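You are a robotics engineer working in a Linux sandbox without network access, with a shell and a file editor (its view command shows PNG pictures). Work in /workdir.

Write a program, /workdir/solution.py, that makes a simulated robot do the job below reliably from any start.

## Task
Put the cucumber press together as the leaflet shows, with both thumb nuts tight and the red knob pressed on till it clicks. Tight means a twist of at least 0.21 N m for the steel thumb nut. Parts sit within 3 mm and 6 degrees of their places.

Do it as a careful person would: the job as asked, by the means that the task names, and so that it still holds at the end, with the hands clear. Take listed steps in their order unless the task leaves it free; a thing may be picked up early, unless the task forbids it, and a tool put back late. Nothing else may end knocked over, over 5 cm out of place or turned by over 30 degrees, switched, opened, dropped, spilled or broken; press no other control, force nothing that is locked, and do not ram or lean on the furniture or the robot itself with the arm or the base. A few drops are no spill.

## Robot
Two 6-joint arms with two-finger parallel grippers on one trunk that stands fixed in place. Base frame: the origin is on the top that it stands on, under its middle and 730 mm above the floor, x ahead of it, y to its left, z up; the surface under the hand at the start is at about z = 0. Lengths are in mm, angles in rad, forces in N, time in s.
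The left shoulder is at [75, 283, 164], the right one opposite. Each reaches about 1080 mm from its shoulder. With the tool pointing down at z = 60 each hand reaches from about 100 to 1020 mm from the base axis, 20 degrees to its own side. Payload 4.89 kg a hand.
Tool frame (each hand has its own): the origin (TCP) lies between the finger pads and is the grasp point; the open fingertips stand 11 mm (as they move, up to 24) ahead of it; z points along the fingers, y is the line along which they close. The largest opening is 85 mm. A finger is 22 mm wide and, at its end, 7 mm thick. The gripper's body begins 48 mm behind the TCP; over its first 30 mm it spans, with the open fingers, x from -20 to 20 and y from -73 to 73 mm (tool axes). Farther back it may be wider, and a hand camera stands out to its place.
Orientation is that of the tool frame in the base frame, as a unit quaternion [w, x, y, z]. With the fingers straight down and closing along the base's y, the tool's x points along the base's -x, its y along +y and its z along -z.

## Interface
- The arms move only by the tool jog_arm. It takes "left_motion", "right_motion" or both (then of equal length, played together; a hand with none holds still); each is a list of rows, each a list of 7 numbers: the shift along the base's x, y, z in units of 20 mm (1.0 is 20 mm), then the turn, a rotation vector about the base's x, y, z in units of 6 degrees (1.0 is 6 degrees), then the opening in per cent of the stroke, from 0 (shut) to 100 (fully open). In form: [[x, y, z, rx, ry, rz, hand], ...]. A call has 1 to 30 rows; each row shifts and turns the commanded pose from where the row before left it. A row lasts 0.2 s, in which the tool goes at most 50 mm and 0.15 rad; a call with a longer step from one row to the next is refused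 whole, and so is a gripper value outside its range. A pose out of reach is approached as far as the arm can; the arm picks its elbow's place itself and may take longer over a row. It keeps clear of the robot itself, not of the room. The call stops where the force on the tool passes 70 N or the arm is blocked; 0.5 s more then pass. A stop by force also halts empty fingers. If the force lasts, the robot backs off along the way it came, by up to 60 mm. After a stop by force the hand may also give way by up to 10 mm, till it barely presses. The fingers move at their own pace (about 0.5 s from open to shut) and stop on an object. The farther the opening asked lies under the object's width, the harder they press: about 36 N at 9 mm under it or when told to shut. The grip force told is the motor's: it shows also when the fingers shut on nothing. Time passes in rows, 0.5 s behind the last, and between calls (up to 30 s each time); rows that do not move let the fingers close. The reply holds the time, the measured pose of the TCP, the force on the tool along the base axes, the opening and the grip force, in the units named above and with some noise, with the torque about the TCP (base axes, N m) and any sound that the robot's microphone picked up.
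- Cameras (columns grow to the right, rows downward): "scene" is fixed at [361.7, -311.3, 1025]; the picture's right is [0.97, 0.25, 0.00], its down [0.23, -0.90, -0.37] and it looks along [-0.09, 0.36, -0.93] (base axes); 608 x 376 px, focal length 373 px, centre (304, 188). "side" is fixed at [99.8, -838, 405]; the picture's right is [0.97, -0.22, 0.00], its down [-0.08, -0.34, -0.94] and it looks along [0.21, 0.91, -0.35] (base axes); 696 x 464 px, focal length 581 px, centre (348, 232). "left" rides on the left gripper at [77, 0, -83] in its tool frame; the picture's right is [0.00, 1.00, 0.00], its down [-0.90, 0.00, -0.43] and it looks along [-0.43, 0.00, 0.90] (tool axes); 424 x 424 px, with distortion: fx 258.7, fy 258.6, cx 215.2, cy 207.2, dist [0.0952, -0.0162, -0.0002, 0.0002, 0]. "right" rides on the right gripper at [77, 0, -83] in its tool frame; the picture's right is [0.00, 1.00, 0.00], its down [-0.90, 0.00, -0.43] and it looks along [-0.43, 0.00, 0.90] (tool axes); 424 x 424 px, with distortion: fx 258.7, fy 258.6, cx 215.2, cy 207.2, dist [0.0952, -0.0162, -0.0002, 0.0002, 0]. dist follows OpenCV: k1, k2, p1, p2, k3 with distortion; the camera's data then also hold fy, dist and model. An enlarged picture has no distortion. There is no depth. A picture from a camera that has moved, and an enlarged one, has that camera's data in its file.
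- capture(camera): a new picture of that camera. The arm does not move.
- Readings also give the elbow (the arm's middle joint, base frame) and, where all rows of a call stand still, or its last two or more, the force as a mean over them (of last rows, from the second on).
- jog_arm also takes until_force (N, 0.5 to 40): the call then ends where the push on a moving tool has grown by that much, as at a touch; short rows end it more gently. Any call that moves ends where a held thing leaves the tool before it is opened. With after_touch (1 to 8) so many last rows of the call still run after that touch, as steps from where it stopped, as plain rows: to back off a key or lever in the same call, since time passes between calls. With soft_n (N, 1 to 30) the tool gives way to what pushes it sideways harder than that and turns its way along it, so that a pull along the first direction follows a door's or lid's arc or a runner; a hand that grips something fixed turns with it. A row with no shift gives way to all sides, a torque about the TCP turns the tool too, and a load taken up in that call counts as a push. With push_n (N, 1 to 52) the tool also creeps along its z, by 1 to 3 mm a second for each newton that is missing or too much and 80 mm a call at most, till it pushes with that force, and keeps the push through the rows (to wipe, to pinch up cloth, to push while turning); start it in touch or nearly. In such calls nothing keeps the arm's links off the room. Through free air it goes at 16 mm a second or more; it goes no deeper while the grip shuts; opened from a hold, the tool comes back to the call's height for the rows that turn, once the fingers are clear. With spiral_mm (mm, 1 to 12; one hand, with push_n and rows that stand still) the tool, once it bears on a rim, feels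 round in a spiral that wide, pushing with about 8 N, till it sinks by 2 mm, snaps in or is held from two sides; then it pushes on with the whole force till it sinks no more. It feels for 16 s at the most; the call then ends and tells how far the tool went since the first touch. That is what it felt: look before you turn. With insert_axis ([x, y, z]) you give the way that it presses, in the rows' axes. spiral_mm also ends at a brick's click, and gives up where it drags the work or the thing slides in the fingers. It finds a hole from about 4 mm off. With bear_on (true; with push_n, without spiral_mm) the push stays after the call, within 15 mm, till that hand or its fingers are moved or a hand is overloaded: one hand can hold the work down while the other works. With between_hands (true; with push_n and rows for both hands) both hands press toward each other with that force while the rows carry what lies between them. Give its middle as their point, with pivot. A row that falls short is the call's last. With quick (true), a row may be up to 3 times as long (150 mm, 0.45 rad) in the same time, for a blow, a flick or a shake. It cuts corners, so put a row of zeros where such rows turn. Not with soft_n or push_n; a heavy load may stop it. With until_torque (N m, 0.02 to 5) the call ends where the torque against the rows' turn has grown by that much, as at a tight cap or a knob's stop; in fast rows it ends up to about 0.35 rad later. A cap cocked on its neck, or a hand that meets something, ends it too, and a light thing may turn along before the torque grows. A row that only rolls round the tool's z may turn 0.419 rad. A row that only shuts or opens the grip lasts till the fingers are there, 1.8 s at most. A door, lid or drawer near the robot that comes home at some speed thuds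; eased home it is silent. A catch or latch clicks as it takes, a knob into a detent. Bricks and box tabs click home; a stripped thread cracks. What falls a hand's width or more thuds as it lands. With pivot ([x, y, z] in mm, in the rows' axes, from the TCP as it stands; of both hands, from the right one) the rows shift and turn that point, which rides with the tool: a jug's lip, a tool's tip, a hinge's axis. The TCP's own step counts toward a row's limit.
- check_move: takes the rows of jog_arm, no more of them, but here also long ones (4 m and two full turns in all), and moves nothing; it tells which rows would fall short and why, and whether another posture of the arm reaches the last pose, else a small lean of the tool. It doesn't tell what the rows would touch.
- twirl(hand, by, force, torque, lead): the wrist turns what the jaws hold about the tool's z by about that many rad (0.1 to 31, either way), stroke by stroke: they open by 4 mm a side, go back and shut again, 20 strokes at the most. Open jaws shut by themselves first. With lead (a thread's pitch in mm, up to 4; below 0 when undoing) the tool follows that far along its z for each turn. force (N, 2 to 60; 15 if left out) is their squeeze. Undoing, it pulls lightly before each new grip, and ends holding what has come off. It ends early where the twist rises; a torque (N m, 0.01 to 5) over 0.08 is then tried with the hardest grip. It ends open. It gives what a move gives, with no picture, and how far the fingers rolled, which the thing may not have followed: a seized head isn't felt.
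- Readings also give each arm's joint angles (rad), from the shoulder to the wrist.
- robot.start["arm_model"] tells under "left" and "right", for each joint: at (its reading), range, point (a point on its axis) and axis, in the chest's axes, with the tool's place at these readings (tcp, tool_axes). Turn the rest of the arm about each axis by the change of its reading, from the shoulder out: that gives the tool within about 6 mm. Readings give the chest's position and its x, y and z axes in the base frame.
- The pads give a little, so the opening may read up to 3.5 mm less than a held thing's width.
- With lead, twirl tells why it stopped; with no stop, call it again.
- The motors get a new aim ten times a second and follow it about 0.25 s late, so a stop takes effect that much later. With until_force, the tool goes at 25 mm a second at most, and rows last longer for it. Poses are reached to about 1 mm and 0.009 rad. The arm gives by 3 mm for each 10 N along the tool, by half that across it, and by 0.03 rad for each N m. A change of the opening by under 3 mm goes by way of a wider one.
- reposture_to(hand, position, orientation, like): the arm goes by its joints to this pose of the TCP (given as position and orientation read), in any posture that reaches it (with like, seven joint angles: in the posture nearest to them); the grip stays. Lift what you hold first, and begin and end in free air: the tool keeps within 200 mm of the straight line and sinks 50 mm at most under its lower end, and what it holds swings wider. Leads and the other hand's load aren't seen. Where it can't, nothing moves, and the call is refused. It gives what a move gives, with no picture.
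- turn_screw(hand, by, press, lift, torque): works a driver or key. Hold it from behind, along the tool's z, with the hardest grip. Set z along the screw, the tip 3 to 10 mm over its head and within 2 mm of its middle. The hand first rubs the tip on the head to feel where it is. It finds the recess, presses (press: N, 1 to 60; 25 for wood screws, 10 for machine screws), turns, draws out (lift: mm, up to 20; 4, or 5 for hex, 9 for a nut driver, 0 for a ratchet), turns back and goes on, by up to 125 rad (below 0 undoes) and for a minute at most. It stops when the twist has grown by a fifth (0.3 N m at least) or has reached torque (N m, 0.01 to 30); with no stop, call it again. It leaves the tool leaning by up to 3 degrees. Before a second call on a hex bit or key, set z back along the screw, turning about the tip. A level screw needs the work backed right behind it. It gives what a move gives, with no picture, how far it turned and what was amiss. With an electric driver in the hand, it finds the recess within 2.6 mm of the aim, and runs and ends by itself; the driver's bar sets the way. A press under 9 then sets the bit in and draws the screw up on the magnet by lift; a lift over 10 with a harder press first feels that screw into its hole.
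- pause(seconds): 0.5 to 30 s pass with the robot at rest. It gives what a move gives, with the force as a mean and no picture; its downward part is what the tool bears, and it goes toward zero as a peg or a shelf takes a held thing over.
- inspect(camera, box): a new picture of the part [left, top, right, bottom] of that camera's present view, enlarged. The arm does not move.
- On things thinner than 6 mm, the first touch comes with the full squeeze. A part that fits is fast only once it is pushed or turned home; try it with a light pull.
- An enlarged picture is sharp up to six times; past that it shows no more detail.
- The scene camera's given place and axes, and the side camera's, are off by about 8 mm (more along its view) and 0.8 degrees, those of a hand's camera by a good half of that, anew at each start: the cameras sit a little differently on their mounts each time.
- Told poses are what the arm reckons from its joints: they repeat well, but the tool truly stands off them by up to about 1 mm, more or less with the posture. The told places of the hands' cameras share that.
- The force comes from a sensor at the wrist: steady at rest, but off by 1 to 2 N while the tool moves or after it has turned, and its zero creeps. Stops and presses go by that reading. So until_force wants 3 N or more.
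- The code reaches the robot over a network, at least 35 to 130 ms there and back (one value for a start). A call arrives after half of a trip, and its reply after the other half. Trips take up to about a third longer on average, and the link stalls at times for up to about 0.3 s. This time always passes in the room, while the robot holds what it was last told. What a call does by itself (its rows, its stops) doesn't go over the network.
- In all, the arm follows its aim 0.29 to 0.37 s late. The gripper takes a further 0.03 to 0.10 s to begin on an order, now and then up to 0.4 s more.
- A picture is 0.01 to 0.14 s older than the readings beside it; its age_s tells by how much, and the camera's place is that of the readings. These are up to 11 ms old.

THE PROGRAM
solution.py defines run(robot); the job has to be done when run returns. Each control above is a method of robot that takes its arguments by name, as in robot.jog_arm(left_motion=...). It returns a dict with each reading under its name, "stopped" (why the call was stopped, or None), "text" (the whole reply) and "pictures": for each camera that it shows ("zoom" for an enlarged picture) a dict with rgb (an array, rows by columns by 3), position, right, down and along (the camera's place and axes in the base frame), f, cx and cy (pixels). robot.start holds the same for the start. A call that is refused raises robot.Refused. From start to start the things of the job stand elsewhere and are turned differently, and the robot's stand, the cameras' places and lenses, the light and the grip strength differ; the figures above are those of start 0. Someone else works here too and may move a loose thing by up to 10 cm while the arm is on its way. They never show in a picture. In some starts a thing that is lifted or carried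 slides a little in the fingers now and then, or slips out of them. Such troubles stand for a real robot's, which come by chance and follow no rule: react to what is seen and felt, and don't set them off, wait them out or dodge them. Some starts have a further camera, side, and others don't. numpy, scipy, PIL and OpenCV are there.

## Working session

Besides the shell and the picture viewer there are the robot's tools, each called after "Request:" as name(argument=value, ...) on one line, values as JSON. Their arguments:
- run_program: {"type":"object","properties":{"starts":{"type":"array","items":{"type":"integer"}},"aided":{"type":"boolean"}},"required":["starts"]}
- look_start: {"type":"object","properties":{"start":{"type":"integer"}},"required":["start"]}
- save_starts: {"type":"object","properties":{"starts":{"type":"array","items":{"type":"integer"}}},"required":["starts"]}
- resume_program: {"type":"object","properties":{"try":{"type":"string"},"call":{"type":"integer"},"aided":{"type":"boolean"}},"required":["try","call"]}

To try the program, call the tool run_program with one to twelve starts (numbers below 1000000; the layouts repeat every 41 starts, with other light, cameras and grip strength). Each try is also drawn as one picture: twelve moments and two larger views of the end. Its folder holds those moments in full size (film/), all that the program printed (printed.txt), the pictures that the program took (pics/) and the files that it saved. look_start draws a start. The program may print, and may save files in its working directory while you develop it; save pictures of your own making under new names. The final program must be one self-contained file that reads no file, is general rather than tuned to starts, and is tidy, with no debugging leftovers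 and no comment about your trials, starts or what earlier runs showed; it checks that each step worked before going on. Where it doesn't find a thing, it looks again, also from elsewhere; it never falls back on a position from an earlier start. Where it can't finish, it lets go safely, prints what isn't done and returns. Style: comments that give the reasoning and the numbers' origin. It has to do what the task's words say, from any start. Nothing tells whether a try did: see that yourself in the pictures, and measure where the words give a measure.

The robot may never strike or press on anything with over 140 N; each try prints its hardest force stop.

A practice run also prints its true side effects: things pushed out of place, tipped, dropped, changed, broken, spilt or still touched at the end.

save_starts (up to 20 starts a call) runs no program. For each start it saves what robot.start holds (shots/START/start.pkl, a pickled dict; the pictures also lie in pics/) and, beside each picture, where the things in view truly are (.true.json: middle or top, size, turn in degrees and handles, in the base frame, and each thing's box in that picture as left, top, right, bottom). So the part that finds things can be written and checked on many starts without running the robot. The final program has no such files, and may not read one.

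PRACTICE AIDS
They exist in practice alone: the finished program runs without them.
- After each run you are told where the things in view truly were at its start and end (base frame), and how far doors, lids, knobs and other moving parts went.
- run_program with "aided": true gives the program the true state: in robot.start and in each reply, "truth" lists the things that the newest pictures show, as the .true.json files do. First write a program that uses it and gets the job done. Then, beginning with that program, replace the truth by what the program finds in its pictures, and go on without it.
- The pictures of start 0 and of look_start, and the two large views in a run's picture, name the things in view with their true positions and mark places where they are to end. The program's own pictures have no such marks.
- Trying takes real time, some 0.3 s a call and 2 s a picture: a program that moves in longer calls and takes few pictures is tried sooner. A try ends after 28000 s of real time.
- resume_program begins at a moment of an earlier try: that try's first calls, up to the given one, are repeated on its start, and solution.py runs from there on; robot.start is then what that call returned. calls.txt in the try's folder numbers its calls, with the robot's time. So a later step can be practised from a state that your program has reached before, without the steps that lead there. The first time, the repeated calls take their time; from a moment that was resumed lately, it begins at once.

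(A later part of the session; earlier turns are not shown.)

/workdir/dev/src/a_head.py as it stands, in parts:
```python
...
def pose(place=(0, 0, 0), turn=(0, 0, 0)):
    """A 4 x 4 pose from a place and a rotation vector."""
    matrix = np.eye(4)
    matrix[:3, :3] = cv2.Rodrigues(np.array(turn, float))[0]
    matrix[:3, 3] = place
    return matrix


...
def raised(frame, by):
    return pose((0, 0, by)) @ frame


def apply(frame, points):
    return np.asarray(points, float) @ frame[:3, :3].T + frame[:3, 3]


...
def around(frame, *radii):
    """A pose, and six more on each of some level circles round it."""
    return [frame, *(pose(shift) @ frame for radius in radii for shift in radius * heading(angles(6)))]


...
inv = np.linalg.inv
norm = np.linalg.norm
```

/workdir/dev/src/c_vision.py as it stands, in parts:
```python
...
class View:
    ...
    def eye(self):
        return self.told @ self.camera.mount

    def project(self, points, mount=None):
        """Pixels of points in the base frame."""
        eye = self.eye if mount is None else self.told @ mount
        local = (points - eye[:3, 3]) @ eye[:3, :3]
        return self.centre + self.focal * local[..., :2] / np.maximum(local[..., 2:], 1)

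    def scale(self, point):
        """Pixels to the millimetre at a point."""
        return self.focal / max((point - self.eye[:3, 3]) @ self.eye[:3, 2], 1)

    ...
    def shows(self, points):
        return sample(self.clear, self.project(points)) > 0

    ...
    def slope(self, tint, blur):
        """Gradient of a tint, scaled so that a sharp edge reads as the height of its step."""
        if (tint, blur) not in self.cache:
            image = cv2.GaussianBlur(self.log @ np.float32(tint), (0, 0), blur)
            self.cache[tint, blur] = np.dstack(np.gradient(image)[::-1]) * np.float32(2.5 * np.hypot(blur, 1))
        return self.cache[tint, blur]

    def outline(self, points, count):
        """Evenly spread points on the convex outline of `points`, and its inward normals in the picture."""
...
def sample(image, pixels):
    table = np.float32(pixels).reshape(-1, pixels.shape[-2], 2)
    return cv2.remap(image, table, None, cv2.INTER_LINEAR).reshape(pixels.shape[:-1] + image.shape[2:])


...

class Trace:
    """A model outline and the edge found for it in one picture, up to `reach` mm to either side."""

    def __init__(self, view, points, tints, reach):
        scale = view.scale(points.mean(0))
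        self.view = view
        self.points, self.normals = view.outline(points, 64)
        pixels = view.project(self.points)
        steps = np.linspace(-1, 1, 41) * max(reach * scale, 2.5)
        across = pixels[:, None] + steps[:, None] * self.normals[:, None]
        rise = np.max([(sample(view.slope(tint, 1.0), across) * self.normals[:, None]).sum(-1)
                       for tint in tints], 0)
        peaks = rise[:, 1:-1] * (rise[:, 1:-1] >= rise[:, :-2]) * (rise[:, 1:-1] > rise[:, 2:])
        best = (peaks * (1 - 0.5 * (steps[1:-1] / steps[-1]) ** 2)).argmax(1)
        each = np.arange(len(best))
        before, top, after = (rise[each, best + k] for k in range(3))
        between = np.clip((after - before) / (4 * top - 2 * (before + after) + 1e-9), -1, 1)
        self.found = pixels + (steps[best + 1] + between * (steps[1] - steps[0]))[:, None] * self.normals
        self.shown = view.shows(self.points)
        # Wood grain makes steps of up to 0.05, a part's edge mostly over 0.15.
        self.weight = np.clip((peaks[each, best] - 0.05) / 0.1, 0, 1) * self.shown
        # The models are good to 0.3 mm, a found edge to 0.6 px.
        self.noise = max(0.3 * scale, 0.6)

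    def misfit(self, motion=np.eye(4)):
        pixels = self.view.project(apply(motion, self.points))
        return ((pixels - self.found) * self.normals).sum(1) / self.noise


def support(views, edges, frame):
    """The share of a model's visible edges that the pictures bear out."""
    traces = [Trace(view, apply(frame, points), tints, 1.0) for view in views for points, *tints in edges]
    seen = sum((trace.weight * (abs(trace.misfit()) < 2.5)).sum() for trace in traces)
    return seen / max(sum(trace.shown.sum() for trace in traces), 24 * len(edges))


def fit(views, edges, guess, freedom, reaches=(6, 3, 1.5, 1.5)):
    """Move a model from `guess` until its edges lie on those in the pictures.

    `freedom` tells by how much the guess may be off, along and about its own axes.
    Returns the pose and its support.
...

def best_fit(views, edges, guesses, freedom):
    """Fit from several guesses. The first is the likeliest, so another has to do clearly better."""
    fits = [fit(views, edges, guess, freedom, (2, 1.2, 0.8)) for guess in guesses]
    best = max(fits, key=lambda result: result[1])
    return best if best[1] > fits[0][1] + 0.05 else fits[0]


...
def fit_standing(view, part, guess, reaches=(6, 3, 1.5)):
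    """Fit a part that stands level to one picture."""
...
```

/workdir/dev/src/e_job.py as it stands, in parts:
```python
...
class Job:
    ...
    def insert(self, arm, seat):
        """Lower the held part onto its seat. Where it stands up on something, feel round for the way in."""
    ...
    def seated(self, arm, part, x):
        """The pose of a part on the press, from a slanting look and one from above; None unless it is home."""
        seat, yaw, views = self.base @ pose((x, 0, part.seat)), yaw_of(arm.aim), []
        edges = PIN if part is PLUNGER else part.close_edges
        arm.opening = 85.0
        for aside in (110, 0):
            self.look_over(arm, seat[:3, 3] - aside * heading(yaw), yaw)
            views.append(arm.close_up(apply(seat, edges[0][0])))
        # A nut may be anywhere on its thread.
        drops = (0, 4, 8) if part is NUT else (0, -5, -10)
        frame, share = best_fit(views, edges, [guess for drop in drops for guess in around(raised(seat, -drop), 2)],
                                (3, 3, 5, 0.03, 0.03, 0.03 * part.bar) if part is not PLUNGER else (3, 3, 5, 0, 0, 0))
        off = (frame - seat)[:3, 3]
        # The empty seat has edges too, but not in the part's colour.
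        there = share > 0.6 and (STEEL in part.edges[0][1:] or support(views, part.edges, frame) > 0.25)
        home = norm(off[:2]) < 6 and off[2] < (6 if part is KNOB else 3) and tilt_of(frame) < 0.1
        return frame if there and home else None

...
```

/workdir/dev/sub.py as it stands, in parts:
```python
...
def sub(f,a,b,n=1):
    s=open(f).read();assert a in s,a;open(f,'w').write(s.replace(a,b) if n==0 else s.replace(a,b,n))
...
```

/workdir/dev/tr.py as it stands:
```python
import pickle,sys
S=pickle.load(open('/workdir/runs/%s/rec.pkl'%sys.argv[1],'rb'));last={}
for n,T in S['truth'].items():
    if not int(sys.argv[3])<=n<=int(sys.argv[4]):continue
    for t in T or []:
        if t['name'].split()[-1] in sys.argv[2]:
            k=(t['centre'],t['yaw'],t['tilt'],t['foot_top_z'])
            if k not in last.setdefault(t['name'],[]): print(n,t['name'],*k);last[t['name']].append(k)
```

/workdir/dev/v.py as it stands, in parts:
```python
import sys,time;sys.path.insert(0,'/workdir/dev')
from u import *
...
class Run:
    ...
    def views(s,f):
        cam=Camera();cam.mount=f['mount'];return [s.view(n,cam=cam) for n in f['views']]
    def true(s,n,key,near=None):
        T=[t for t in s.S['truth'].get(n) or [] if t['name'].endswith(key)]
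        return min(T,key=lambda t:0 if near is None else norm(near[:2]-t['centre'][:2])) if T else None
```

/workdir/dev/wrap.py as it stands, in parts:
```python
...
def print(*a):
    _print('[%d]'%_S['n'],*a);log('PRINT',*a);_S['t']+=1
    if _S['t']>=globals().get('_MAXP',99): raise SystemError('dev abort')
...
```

```bash
cd /workdir; dev/L 021_start19 294 325 170 | grep -v "SEARCH\|travel<"; python3 dev/tr.py 021_start19 "yoke plunger" 290 330;  dev/L 021_start19 400 440 170 | grep "FIT\|TOUCH"
```

```text
295 363s r move<pick<persist n3 [285.2,270.1,57.3] F [-0.1,-0.2,-1.7] M [0.02,-0.01,-0.02] w 34.1 30.7 
 FIT find_base BASE [299] q0.76 [174.1 -72.2 0. ] d [-0.3 -0.8 0. ] [ 0. 0. -0.6] ERR [0.1 0.8 0.5] tilt 0/0.0
 FIT sight_seat STUDS [300,301] q0.99 [174.1 -72.5 -0. ] d [-0. 0.3 -0. ] [ 0. 0. -0.1] ERR [0.1 0.5 0.5] tilt 0/0.0
 FIT gauge YOKE [304] q0.99 [174.2 -72.6 190. ] d [ 0. 0. -0.2] [ 0. -0.2 -0. ] ERR [ 0.2 -0.6 0. ] tilt 0/0.5
305 376s r move<insert<place n1 [174.4,-72.6,209.9] F [0.0,0.0,-1.2] M [0.0,0.0,0.0] w 34.1 30.3 
306 379s r move<insert<place n17 [175.0,-72.4,176.7] F [-1.3,0.0,1.6] M [-0.05,-0.13,-0.01] w 34.1 30.3 14 TOUCH
 FIT gauge YOKE [307] q0.97 [174.8 -72.1 157.1] d [0. 0.3 0.1] [-0.1 -0.2 -0. ] ERR [ 0.7 -0.1 0.1] tilt 0/0.5
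308 382s r move<insert<place n3 [173.9,-72.1,182.0] F [0.6,-0.8,-1.4] M [0.11,0.06,-0.01] w 34.1 31.0 
 FIT gauge YOKE [309] q0.98 [173.6 -72.1 162.3] d [-0. 0. -0.] [ 0. -0.1 -0. ] ERR [ 0.5 -0.1 0.3] tilt 0/0.5
310 384s r move<insert<place n1 [173.9,-72.0,182.0] F [0.2,-0.1,-1.1] M [0.0,0.02,0.0] w 34.1 31.6 
311 386s r move<insert<place n8 [174.0,-71.7,176.7] F [-0.3,0.4,1.0] M [-0.12,-0.01,0.02] w 34.1 31.1 5 TOUCH
 FIT gauge YOKE [312] q0.99 [174. -71.7 157.1] d [0.3 0.1 0.1] [-0. -0.2 -0. ] ERR [-0.1 0.3 0.1] tilt 0/0.5
313 388s r move<insert<place n3 [174.1,-72.0,182.2] F [0.0,-1.0,-1.5] M [0.14,0.02,-0.02] w 34.1 30.9 
 FIT gauge YOKE [314] q0.98 [173.8 -71.8 162.3] d [ 0. 0.2 -0.2] [-0. -0.2 -0.1] ERR [-0.2 0.2 0.3] tilt 0/0.5
315 390s r move<insert<place n1 [175.2,-72.3,182.5] F [-0.6,0.8,-1.0] M [-0.13,-0.08,-0.01] w 34.1 30.6 
316 392s r move<insert<place n8 [175.4,-72.5,171.2] F [0.5,-1.4,-1.8] M [0.13,0.03,0.02] w 34.1 30.8 7 TOUCH
 FIT gauge YOKE [317] q0.95 [174.9 -72.3 151.7] d [-0.2 0.2 0.2] [-0. -0. -0.] ERR [-0.2 -0.3 0.7] tilt 0/0.3
318 395s r move<insert<place n3 [175.2,-72.7,176.9] F [0.4,0.5,-1.1] M [-0.07,0.06,0.0] w 34.1 30.9 
 FIT gauge YOKE [319] q0.98 [174.9 -72.4 157. ] d [ 0. 0.3 -0.2] [-0.1 -0.2 -0. ] ERR [-0.1 -0.4 0. ] tilt 0/0.4
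320 397s r move<insert<place n1 [174.5,-71.4,177.5] F [-0.5,-0.7,-1.5] M [0.09,-0.06,0.01] w 34.1 30.5 
321 399s r move<insert<place n6 [174.8,-71.1,177.0] F [-0.4,0.4,1.2] M [-0.11,0.0,-0.01] w 34.1 31.0 3 TOUCH
 FIT gauge YOKE [322] q0.97 [174.4 -71. 156.9] d [-0.1 0.1 -0.3] [-0. -0.2 0. ] ERR [ 0.3 -0. -0.1] tilt 0/0.4
323 401s r move<insert<place n3 [174.7,-71.2,181.8] F [-0.3,-0.3,-1.5] M [0.05,-0.04,0.0] w 34.1 30.7 
 FIT gauge YOKE [324] q0.99 [174.3 -71.3 162.1] d [-0. -0.1 -0. ] [ 0. -0.1 0. ] ERR [ 0.2 -0.3 0.1] tilt 0/0.3
325 404s r move<insert<place n1 [174.0,-70.7,181.5] F [0.8,-0.3,-1.1] M [0.03,0.07,0.0] w 34.1 31.0 
294 press plunger [176.0, -72.0, 121.0] 76.0 0 [74.0, 168.0]
294 press yoke [285.0, 270.0, 17.0] 7.0 0 [12.0, 22.0]
299 press yoke [196.0, 13.0, 280.0] 75.0 0 [275.0, 285.0]
304 press yoke [174.0, -72.0, 195.0] -15.0 0 [190.0, 200.0]
307 press plunger [176.0, -72.0, 121.0] 77.0 0 [74.0, 168.0]
307 press yoke [174.0, -72.0, 162.0] -15.0 0 [157.0, 167.0]
309 press yoke [173.0, -72.0, 167.0] -15.0 0 [162.0, 172.0]
314 press yoke [174.0, -72.0, 167.0] -15.0 0 [162.0, 173.0]
317 press yoke [175.0, -72.0, 156.0] -15.0 0 [151.0, 162.0]
319 press yoke [175.0, -72.0, 162.0] -15.0 0 [157.0, 167.0]
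322 press yoke [174.0, -71.0, 162.0] -15.0 0 [157.0, 167.0]
324 press yoke [174.0, -71.0, 167.0] -15.0 0 [162.0, 172.0]
 FIT seated YOKE [402,405] q0.45 [174.1 -72.7 133.6] d [-0.1 0.6 4.6] [-0. -0.8 -0. ] ERR [-185.9 -31.7 133.6] tilt 0/0.8
 FIT locate YOKE [408] q1.00 [360.7 -40.9 0. ] d [ 0.1 -0. 0. ] [0. 0. 0.] ERR [0.7 0.1 0. ] tilt 0/0.0
 FIT pick YOKE [413] q1.00 [360.5 -40.8 0. ] d [0.4 0. 0. ] [0. 0. 0.] ERR [0.5 0.2 0. ] tilt 0/0.0
 FIT grab YOKE [418] q1.00 [361. -41.4 0.1] d [-0.2 -0.2 -0. ] [ 0. 0. -0.] ERR [-0. -0.4 0.1] tilt 0/0.1
 FIT find_base BASE [423] q0.73 [174. -72.2 0. ] d [0.1 0.2 0. ] [0. 0. 0.1] ERR [-0. 0.8 0.5] tilt 0/0.0
 FIT sight_seat STUDS [424,425] q0.97 [174.3 -72.6 -0. ] d [-0.4 0.3 -0. ] [ 0. 0. -0.1] ERR [0.3 0.4 0.5] tilt 0/0.0
 FIT gauge YOKE [428] q0.99 [174.8 -72.5 189.8] d [ 0.1 0.3 -0.5] [-0.1 -0.2 0.1] ERR [-0.2 0.5 -0.2] tilt 0/0.2
431 548s r move<insert<place n7 [174.8,-72.3,155.5] F [0.3,-0.3,0.6] M [0.06,0.03,-0.03] w 34.1 30.7 7 TOUCH
 FIT gauge YOKE [432] q0.76 [174.7 -72.4 130.5] d [ 0.3 0.1 -0.4] [-0. -1.5 -0. ] ERR [-0.5 -0.4 -0.5] tilt 2/2.0
 FIT seated YOKE [437,440] q0.85 [174.9 -72.5 128.5] d [-1. -0. -0.5] [0.1 0.2 0.1] ERR [-0.1 -0.4 -0.5] tilt 0/0.2
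```

```bash
cd /workdir/dev
cp -r src src_v3; cat > /tmp/e.py <<'E'
import sys;sys.path.insert(0,'/workdir/dev')
from sub import *
between('c_vision.py','class Trace:','def best_fit(','''class Trace:
    """A model outline, `inset` mm inward, and the edge found for it in one picture, up to `reach` mm to either side."""

    def __init__(self, view, points, tints, reach, inset=0.0):
        self.view, self.scale = view, view.scale(points.mean(0))
        self.points, self.normals = view.outline(points, 64)
        pixels = view.project(self.points) + inset * self.scale * self.normals
        steps = np.linspace(-1, 1, 41) * max(reach * self.scale, 2.5)
        across = pixels[:, None] + steps[:, None] * self.normals[:, None]
        rise = np.max([(sample(view.slope(tint, 1.0), across) * self.normals[:, None]).sum(-1)
                       for tint in tints], 0)
        peaks = rise[:, 1:-1] * (rise[:, 1:-1] >= rise[:, :-2]) * (rise[:, 1:-1] > rise[:, 2:])
        best = (peaks * (1 - 0.5 * (steps[1:-1] / steps[-1]) ** 2)).argmax(1)
        each = np.arange(len(best))
        before, top, after = (rise[each, best + k] for k in range(3))
        between = np.clip((after - before) / (4 * top - 2 * (before + after) + 1e-9), -1, 1)
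        self.found = pixels + (steps[best + 1] + between * (steps[1] - steps[0]))[:, None] * self.normals
        self.shown = view.shows(self.points)
        # Wood grain makes steps of up to 0.05, a part's edge mostly over 0.15.
        self.weight = np.clip((peaks[each, best] - 0.05) / 0.1, 0, 1) * self.shown
        # The models are good to 0.3 mm, a found edge to 0.6 px.
        self.noise = max(0.3 * self.scale, 0.6)

    def misfit(self, inset, motion=np.eye(4)):
        pixels = self.view.project(apply(motion, self.points))
        return (((pixels - self.found) * self.normals).sum(1) + inset * self.scale) / self.noise


def support(views, edges, frame, insets):
    """The share of a model's visible edges that the pictures bear out."""
    seen = shown = 0
    for view in views:
        for (points, *tints), inset in zip(edges, insets):
            trace = Trace(view, apply(frame, points), tints, 1.0, inset)
            seen += (trace.weight * (abs(trace.misfit(inset)) < 2.5)).sum()
            shown += trace.shown.sum()
    return seen / max(shown, 24 * len(edges))


def fit(views, edges, guess, freedom, reaches=(6, 3, 1.5, 1.5)):
    """Move a model from `guess` until its edges lie on those in the pictures.

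    `freedom` tells by how much the guess may be off, along and about its own axes. A chamfer
    looks like either of its faces as the light falls, so each edge may also lie some 0.4 mm
    farther in or out all round. Returns the pose and its support.
    """
    freedom = np.append(freedom, [INSET] * len(edges))
    basis = np.diag(freedom)[freedom > 0]
    values, unit = np.zeros(len(basis)), np.eye(len(basis))

    def unpack(values):
        shift, turn, insets = np.split(values @ basis, (3, 6))
        return guess @ pose(shift, turn), insets

    def misfits(values):
        moved, insets = unpack(values)
        motion = moved @ inv(frame)
        return np.concatenate([trace.misfit(insets[index], motion) for index, trace in traces])

    frame, insets = unpack(values)
    for reach in reaches:
        traces = [(index, Trace(view, apply(frame, points), tints, reach, insets[index]))
                  for view in views for index, (points, *tints) in enumerate(edges)]
        weights = np.concatenate([trace.weight for _, trace in traces])
        for softness in np.array([3, 1.5, 0.8, 0.8]) * reach:
            now = misfits(values)
            slopes = np.array([misfits(values + 1e-3 * nudge) - now for nudge in unit]) / 1e-3
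            weighted = slopes * weights / (1 + (now / softness) ** 2) ** 2
            # Neighbouring edge points err alike, so ten of them count as one against the guess.
            values = values - np.linalg.solve(weighted @ slopes.T + 10 * unit, weighted @ now + 10 * values)
        frame, insets = unpack(values)
    return frame, support(views, edges, frame, insets)


INSET = 0.4


''')
sub('e_job.py',"support(views, part.edges, frame) > 0.25","support(views, part.edges, frame, [0]) > 0.25")
E
python3 /tmp/e.py; cat > reg.py <<'E'
import os;os.environ['OMP_NUM_THREADS']='1';os.environ['OPENBLAS_NUM_THREADS']='1'
import v as M
from v import *
import collections,multiprocessing as mp
np.set_printoptions(precision=2,suppress=True,linewidth=200);cv2.setNumThreads(1)
VAR=eval(sys.argv[1])
def one(name):
    R=Run(name);out=[]
    for f in R.fits:
        w,nm=f['who'],f['name']
        if w not in sys.argv[2].split(','): continue
        key={'STRAINER':'funnel','PIN':'plunger','STUDS':'press base','BASE':'press base'}.get(nm,nm.lower())
        t=R.true(f['views'][-1],key,f['frame'][:3,3])
        if not t or t['tilt']>10: continue
        hh={'PIN':94,'STUDS':153,'BASE':153}.get(nm) or globals()[nm].height
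        V=R.views(f);real=norm((apply(f['frame'],(0,0,hh/2))-t['centre'])[:2])<12
        res=[]
        for var in VAR:
            M.INSET=var;g=f['guess']
            if w in('locate','pick'): fr,q=fit_standing(V[0],globals()[nm],pose((1.5,-1.5,0))@g,(10,5,2.5))
            elif w=='gauge':
                g=raised(g,t['centre'][2]-hh/2-g[2,3]);fr,q=best_fit(V,f['edges'],[raised(g,d)@pose(turn=(0,p,0)) for d in(4.5,1.5,-1.5,-4.5) for p in((0,-.06,.06) if nm in('SHELF','YOKE') else (0,))],f['freedom'])
            elif w in('sight_seat','seated'): fr,q=best_fit(V,f['edges'],around(g,2.5),f['freedom'])
            else: fr,q=fit(V,f['edges'],g,f['freedom'],(2.5,1.5,1,.8))
            e=apply(fr,(0,0,hh/2))-t['centre'];res.append((q,norm(e[:2]),abs(e[2])))
        out.append(((w,nm,bool(real)),res))
    return out
D=collections.defaultdict(list)
names=[d.split('/')[-1] for a in sys.argv[3:] for d in sorted(glob.glob('/workdir/runs/%s_start*'%a))]
for o in mp.Pool(2).map(one,names,1):
    for k,r in o: D[k].append(r)
for k in sorted(D):
    A=np.array(D[k]);s='%-10s %-8s %d n%-3d'%(*k,len(A))
    for i in range(len(VAR)):
        s+=' | q %.2f %.2f xy %.2f %.1f z %.2f %.1f'%(A[:,i,0].min(),A[:,i,0].mean(),A[:,i,1].mean(),A[:,i,1].max(),A[:,i,2].mean(),A[:,i,2].max()) if k[2] else ' | false q max %.2f'%A[:,i,0].max()
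    print(s)
E
time python3 reg.py "(0,0.2,0.4)" locate,gauge,sight_seat,seated,tighten 020 021
```

```text
gauge      BARREL   1 n27  | q 0.82 0.94 xy 0.57 1.2 z 0.38 1.1 | q 0.82 0.93 xy 0.58 1.2 z 0.40 1.1 | q 0.76 0.93 xy 0.57 1.2 z 0.42 1.2
gauge      CUP      1 n46  | q 0.74 0.96 xy 0.65 2.0 z 0.57 3.1 | q 0.78 0.97 xy 0.65 2.0 z 0.59 3.0 | q 0.82 0.97 xy 0.65 2.0 z 0.56 3.0
gauge      KNOB     1 n12  | q 0.57 0.82 xy 0.93 2.2 z 1.40 5.3 | q 0.57 0.85 xy 0.92 2.2 z 1.40 5.3 | q 0.63 0.88 xy 0.92 2.2 z 1.20 4.6
gauge      NUT      1 n70  | q 0.51 0.86 xy 0.88 1.7 z 1.52 3.2 | q 0.52 0.86 xy 0.88 1.7 z 1.47 3.2 | q 0.55 0.88 xy 0.89 1.7 z 1.48 3.3
gauge      PLUNGER  1 n54  | q 0.60 0.75 xy 0.96 1.9 z 0.63 2.0 | q 0.60 0.76 xy 0.97 2.0 z 0.49 2.0 | q 0.60 0.77 xy 1.00 2.0 z 0.43 2.0
gauge      SHELF    1 n38  | q 0.41 0.76 xy 0.65 1.3 z 0.68 3.4 | q 0.45 0.76 xy 0.64 1.3 z 0.54 3.4 | q 0.46 0.76 xy 0.64 1.3 z 0.56 3.4
gauge      STRAINER 1 n28  | q 0.74 0.87 xy 0.65 1.2 z 0.57 1.4 | q 0.75 0.87 xy 0.65 1.2 z 0.57 1.4 | q 0.75 0.86 xy 0.65 1.2 z 0.60 1.4
gauge      YOKE     1 n51  | q 0.77 0.95 xy 0.46 1.1 z 0.45 2.1 | q 0.78 0.95 xy 0.47 1.0 z 0.48 2.2 | q 0.78 0.96 xy 0.44 1.1 z 0.52 1.7
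locate     BARREL   1 n15  | q 0.91 0.98 xy 0.77 1.6 z 0.00 0.0 | q 0.91 0.98 xy 0.77 1.6 z 0.00 0.0 | q 0.91 0.98 xy 0.77 1.6 z 0.00 0.0
locate     BASE     0 n1   | false q max 0.41 | false q max 0.59 | false q max 0.59
locate     BASE     1 n76  | q 0.28 0.69 xy 1.13 4.6 z 0.50 0.5 | q 0.31 0.72 xy 1.12 4.6 z 0.50 0.5 | q 0.33 0.74 xy 1.06 4.7 z 0.50 0.5
locate     CUP      1 n20  | q 1.00 1.00 xy 0.89 1.9 z 0.00 0.0 | q 1.00 1.00 xy 0.89 1.9 z 0.00 0.0 | q 1.00 1.00 xy 0.89 1.9 z 0.00 0.0
locate     KNOB     1 n7   | q 1.00 1.00 xy 1.00 1.4 z 0.00 0.0 | q 1.00 1.00 xy 1.00 1.4 z 0.00 0.0 | q 1.00 1.00 xy 1.00 1.4 z 0.00 0.0
locate     NUT      0 n6   | false q max 0.50 | false q max 0.50 | false q max 0.50
locate     NUT      1 n23  | q 0.73 0.92 xy 1.06 2.0 z 0.00 0.0 | q 0.79 0.94 xy 1.05 2.0 z 0.00 0.0 | q 0.82 0.95 xy 1.05 2.0 z 0.00 0.0
locate     PLUNGER  0 n3   | false q max 0.43 | false q max 0.43 | false q max 0.67
locate     PLUNGER  1 n16  | q 1.00 1.00 xy 1.10 1.7 z 0.00 0.0 | q 1.00 1.00 xy 1.10 1.7 z 0.00 0.0 | q 1.00 1.00 xy 1.10 1.7 z 0.00 0.0
locate     SHELF    0 n3   | false q max 0.36 | false q max 0.37 | false q max 0.35
locate     SHELF    1 n71  | q 0.50 0.67 xy 1.11 2.8 z 0.06 4.0 | q 0.78 0.90 xy 1.05 2.3 z 0.06 4.0 | q 0.79 0.98 xy 1.06 2.2 z 0.06 4.0
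locate     STRAINER 0 n2   | false q max 0.50 | false q max 0.50 | false q max 0.50
locate     STRAINER 1 n15  | q 0.86 0.99 xy 0.80 1.4 z 0.13 2.0 | q 0.92 0.99 xy 0.80 1.4 z 0.13 2.0 | q 0.33 0.95 xy 1.09 4.5 z 0.13 2.0
locate     YOKE     1 n14  | q 0.98 1.00 xy 0.91 2.1 z 0.00 0.0 | q 1.00 1.00 xy 0.90 2.1 z 0.00 0.0 | q 1.00 1.00 xy 0.90 2.0 z 0.00 0.0
seated     BARREL   0 n1   | false q max 0.10 | false q max 0.10 | false q max 0.10
seated     BARREL   1 n13  | q 0.88 0.95 xy 0.77 1.4 z 0.34 0.8 | q 0.89 0.95 xy 0.77 1.3 z 0.36 0.7 | q 0.89 0.95 xy 0.75 1.4 z 0.40 0.7
seated     CUP      0 n2   | false q max 0.66 | false q max 0.64 | false q max 0.62
seated     CUP      1 n19  | q 0.95 0.99 xy 0.81 1.6 z 0.43 1.2 | q 0.96 0.99 xy 0.81 1.6 z 0.43 1.3 | q 0.96 0.99 xy 0.82 1.6 z 0.48 1.5
seated     KNOB     1 n6   | q 0.96 0.99 xy 0.78 1.1 z 0.57 0.8 | q 0.96 0.99 xy 0.77 1.1 z 0.61 0.9 | q 0.96 0.99 xy 0.77 1.1 z 0.63 0.9
seated     NUT      0 n5   | false q max 0.43 | false q max 0.44 | false q max 0.45
seated     NUT      1 n18  | q 0.87 0.92 xy 0.78 1.4 z 0.56 1.8 | q 0.85 0.92 xy 0.78 1.5 z 0.50 1.4 | q 0.84 0.93 xy 0.78 1.5 z 0.48 1.3
seated     PIN      0 n3   | false q max 0.41 | false q max 0.41 | false q max 0.41
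seated     PIN      1 n12  | q 0.79 0.84 xy 0.74 1.7 z 0.94 1.5 | q 0.80 0.85 xy 0.74 1.7 z 0.51 1.3 | q 0.81 0.85 xy 0.74 1.7 z 0.46 1.1
seated     SHELF    0 n24  | false q max 0.36 | false q max 0.37 | false q max 0.37
seated     SHELF    1 n15  | q 0.74 0.82 xy 0.85 1.4 z 0.36 0.7 | q 0.78 0.83 xy 0.84 1.4 z 0.33 0.6 | q 0.79 0.83 xy 0.83 1.3 z 0.32 0.9
seated     STRAINER 1 n14  | q 0.76 0.86 xy 0.72 1.3 z 0.51 1.6 | q 0.76 0.87 xy 0.72 1.2 z 0.56 1.6 | q 0.76 0.87 xy 0.72 1.3 z 0.58 1.6
seated     YOKE     0 n3   | false q max 0.51 | false q max 0.50 | false q max 0.47
seated     YOKE     1 n9   | q 0.77 0.81 xy 0.66 1.6 z 0.87 1.6 | q 0.77 0.82 xy 0.60 1.6 z 0.65 1.2 | q 0.80 0.83 xy 0.61 1.7 z 0.54 1.4
sight_seat BARREL   1 n13  | q 0.80 0.91 xy 0.93 1.9 z 0.07 0.1 | q 0.80 0.91 xy 0.93 1.8 z 0.08 0.1 | q 0.80 0.91 xy 0.94 1.8 z 0.05 0.1
sight_seat PIN      1 n8   | q 0.74 0.82 xy 0.57 1.2 z 0.05 0.1 | q 0.74 0.84 xy 0.58 1.3 z 0.06 0.1 | q 0.76 0.85 xy 0.58 1.3 z 0.03 0.0
sight_seat SHELF    1 n14  | q 0.83 0.96 xy 0.72 1.6 z 0.03 0.1 | q 1.00 1.00 xy 0.79 1.4 z 0.05 0.1 | q 1.00 1.00 xy 0.77 1.4 z 0.03 0.0
sight_seat STRAINER 1 n13  | q 0.74 0.87 xy 0.80 1.4 z 0.02 0.1 | q 0.74 0.87 xy 0.80 1.4 z 0.02 0.1 | q 0.74 0.87 xy 0.79 1.4 z 0.01 0.0
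sight_seat STUDS    1 n63  | q 0.72 0.94 xy 0.88 1.9 z 0.51 0.6 | q 0.74 0.95 xy 0.84 2.1 z 0.51 0.7 | q 0.89 0.97 xy 0.82 1.7 z 0.50 0.7
tighten    NUT      1 n184 | q 0.52 0.91 xy 0.78 2.9 z 0.81 3.1 | q 0.52 0.93 xy 0.73 2.9 z 0.64 3.1 | q 0.52 0.94 xy 0.72 2.9 z 0.63 3.1
real	2m14.928s
user	4m15.481s
sys	0m1.822s
```

```bash
cd /workdir; ls; ls dev dev/src; wc -l dev/src/*; cat dev/src/a_head.py dev/src/b_parts.py
```

```text
dev
pics
runs
shots
solution.py
start0
view
dev:
L
build.py
c1.py
hue.py
m.py
mont.py
mounts.pkl
n1.py
n2.py
p2.py
p3.py
p5.py
reg.py
show.py
slides.py
src
src_v1
src_v2
src_v3
sub.py
summ.py
t1.py
t10.py
t2.py
t3.py
t4.py
t5.py
t6.py
t7.py
t8.py
t9.py
tr.py
u.py
v.py
wrap.py
x0.py

dev/src:
a_head.py
b_parts.py
c_vision.py
d_arm.py
e_job.py
   76 dev/src/a_head.py
   77 dev/src/b_parts.py
  254 dev/src/c_vision.py
  199 dev/src/d_arm.py
  500 dev/src/e_job.py
 1106 total
"""Assemble the cucumber press."""
from dataclasses import dataclass
from functools import partial

import cv2
import numpy as np
from scipy.optimize import least_squares
from scipy.spatial.transform import Rotation


# ---------------------------------------------------------------- geometry

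def pose(place=(0, 0, 0), turn=(0, 0, 0)):
    """A 4 x 4 pose from a place and a rotation vector."""
    matrix = np.eye(4)
    matrix[:3, :3] = cv2.Rodrigues(np.array(turn, float))[0]
    matrix[:3, 3] = place
    return matrix


def upright(place, yaw=0.0):
    return pose(place, (0, 0, yaw))


def raised(frame, by):
    return pose((0, 0, by)) @ frame


def apply(frame, points):
    return np.asarray(points, float) @ frame[:3, :3].T + frame[:3, 3]


def turn_of(frame):
    return Rotation.from_matrix(frame[:3, :3]).as_rotvec()


def yaw_of(frame):
    """Heading of a frame, told by its y axis (for a tool, the line along which it closes)."""
    return np.arctan2(-frame[0, 1], frame[1, 1])


def tilt_of(frame):
    return np.arccos(np.clip(frame[2, 2], -1, 1))


def blend(start, goal, share):
    """The pose at a share of the straight way from one pose to another."""
    place = start[:3, 3]
    return pose(place + share * (goal[:3, 3] - place), share * turn_of(goal @ inv(start))) @ pose(-place) @ start


def wrap(angle):
    return (angle + np.pi) % (2 * np.pi) - np.pi


def heading(angle):
    return np.stack([np.cos(angle), np.sin(angle), np.zeros_like(angle)], -1)


def angles(count, span=2 * np.pi):
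    return np.arange(count) * span / count


def around(frame, *radii):
    """A pose, and six more on each of some level circles round it."""
    return [frame, *(pose(shift) @ frame for radius in radii for shift in radius * heading(angles(6)))]


def grid(xs, ys, zs=(0,)):
    return np.stack(np.meshgrid(xs, ys, zs), -1).reshape(-1, 3).astype(float)


inv = np.linalg.inv
norm = np.linalg.norm


# ------------------------------------------------------------------- parts

# A tint is a set of weights on log R, log G and log B, so that the strength and the colour of
# the light drop out of its steps. Each edge names tints of which one is higher inside than outside.
STEEL, NOT_STEEL = (-0.65, 0.0, 1.0), (0.65, 0.0, -1.0)
GREEN, RED = (-1.0, 1.0, 0.0), (1.0, -1.0, 0.0)
BRIGHT, DARK = (0.15, 0.2, 0.25), (-0.15, -0.2, -0.25)
YELLOW = (0.0, 1.1, -0.6)


def rings(*circles, x=0.0):
    """Points on level circles, each given as (radius, height)."""
    return np.concatenate([r * heading(angles(48)) + (x, 0, z) for r, z in circles])


def slab(length, width, *heights):
    return grid((-length / 2, length / 2), (-width / 2, width / 2), heights)


@dataclass(eq=False)
class Part:
    """A part in its own frame: z up from the middle of its foot, x along a bar."""
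    name: str
    edges: list                 # each: points whose convex outline shows in a picture, then its tints
    body: np.ndarray            # points whose convex hull holds the part
    details: tuple = ()         # edges that show only from close by
    hue: tuple = (0.0, -0.1)    # log R/G and log B/G of its surface
    bar: bool = False           # oblong, so that its heading matters
    rests: tuple = (0,)         # heights at which its foot may lie, the usual one first
    width: float = 0            # where it is gripped
    tips: float = 0             # height of the fingertips over its foot in that grip
    seat: float = 0             # height of its foot once it is put on the press
    entry: float = 0            # height of its foot where it first can touch the press
    floor: float = 0            # how low the fingertips may go beside it there

    @property
    def height(self):
        return self.body[:, 2].max()

    @property
    def close_edges(self):
        """Its edges against any ground: before other steel, only the brightness steps."""
        return [(*edge, BRIGHT, DARK) for edge in (*self.edges, *self.details)]


# Sizes are those of the parts as measured in enlarged pictures. The posts stand 120 mm apart on
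# a plate 12 mm thick; each has a collar up to 52, a column up to 129 and an M8 stud up to 153.
# The seats follow from stacking the parts on these. Each grip is as deep as the table allows,
# so that a part that slides by some millimetres is still held.
POSTS = (-60.0, 60.0)
STUDS = [(rings((3.2, 153), x=x), STEEL, BRIGHT, DARK) for x in POSTS]
PIN = [(rings(*circles), STEEL, BRIGHT, DARK) for circles in ([(3.2, 94)], [(3.2, 94), (4.8, 92)], [(7, 81)])]
PLATE = np.concatenate([slab(169.4, 105, 3, 9), slab(165, 109.2, 3, 9), slab(166, 106, 0.4, 11.6)])
DOME = rings((17, 0), (21, 7), (21, 19), (15, 23), (3, 26))
LEAD = 1.25         # pitch of an M8 thread
NUT_HOME = 139.0    # the top of the yoke

BASE = Part('base', [(PLATE, STEEL)], PLATE, hue=(-0.3, -0.2), bar=True)
CUP = Part('juice cup', [(rings((26, 0), (28, 2), (28, 25.5)), YELLOW)], rings((28, 0), (28, 26)),
           hue=(0.25, -1.0), width=56, tips=7, seat=12, entry=18, floor=20)
SHELF = Part('shelf', [(slab(152, 56, 6), STEEL), (rings((18.5, 6)), NOT_STEEL, DARK),
                       *[(rings((7.75, 6), x=x), NOT_STEEL, DARK) for x in POSTS]], slab(152, 56, 0, 6),
             bar=True, rests=(12, 0), width=56, tips=-7, seat=52, entry=153, floor=47)
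STRAINER = Part('strainer', [(rings((29, 16), (29, 26)), STEEL), (rings((24, 32)), STEEL)],
                rings((8, 0), (29, 16), (29, 32)), width=58, tips=14, seat=42, entry=58, floor=59)
BARREL = Part('barrel', [(rings((28.7, 60)), STEEL), (rings((26, 58.5)), DARK)],
              rings((29, 0), (29, 60)), width=58, tips=30, seat=68, entry=74)
PLUNGER = Part('plunger', [(rings((25.5, 2), (25.4, 12.5)), STEEL)], rings((25.5, 0), (25.5, 14), (7, 94)),
               PIN, width=14, tips=57, seat=74, entry=128, floor=129)
YOKE = Part('yoke', [(slab(152, 34, 0, 10), GREEN)], slab(152, 34, 0, 10),
            [(rings((radius, 10), x=x), RED) for x, radius in ((-60, 4.75), (0, 7.6), (60, 4.75))],
            hue=(-0.3, -0.2), bar=True, rests=(12, 0), width=34, tips=-3, seat=129, entry=168, floor=129)
NUT = Part('thumb nut', [(rings((13.7, 16)), STEEL), (rings((4.3, 16)), DARK)],
           rings((10, 0), (15, 5), (15, 16)), width=30, tips=3, seat=147, entry=153)
KNOB = Part('knob', [(DOME, RED)], DOME, hue=(1.05, -0.1), width=42, tips=3, seat=157, entry=168)
```

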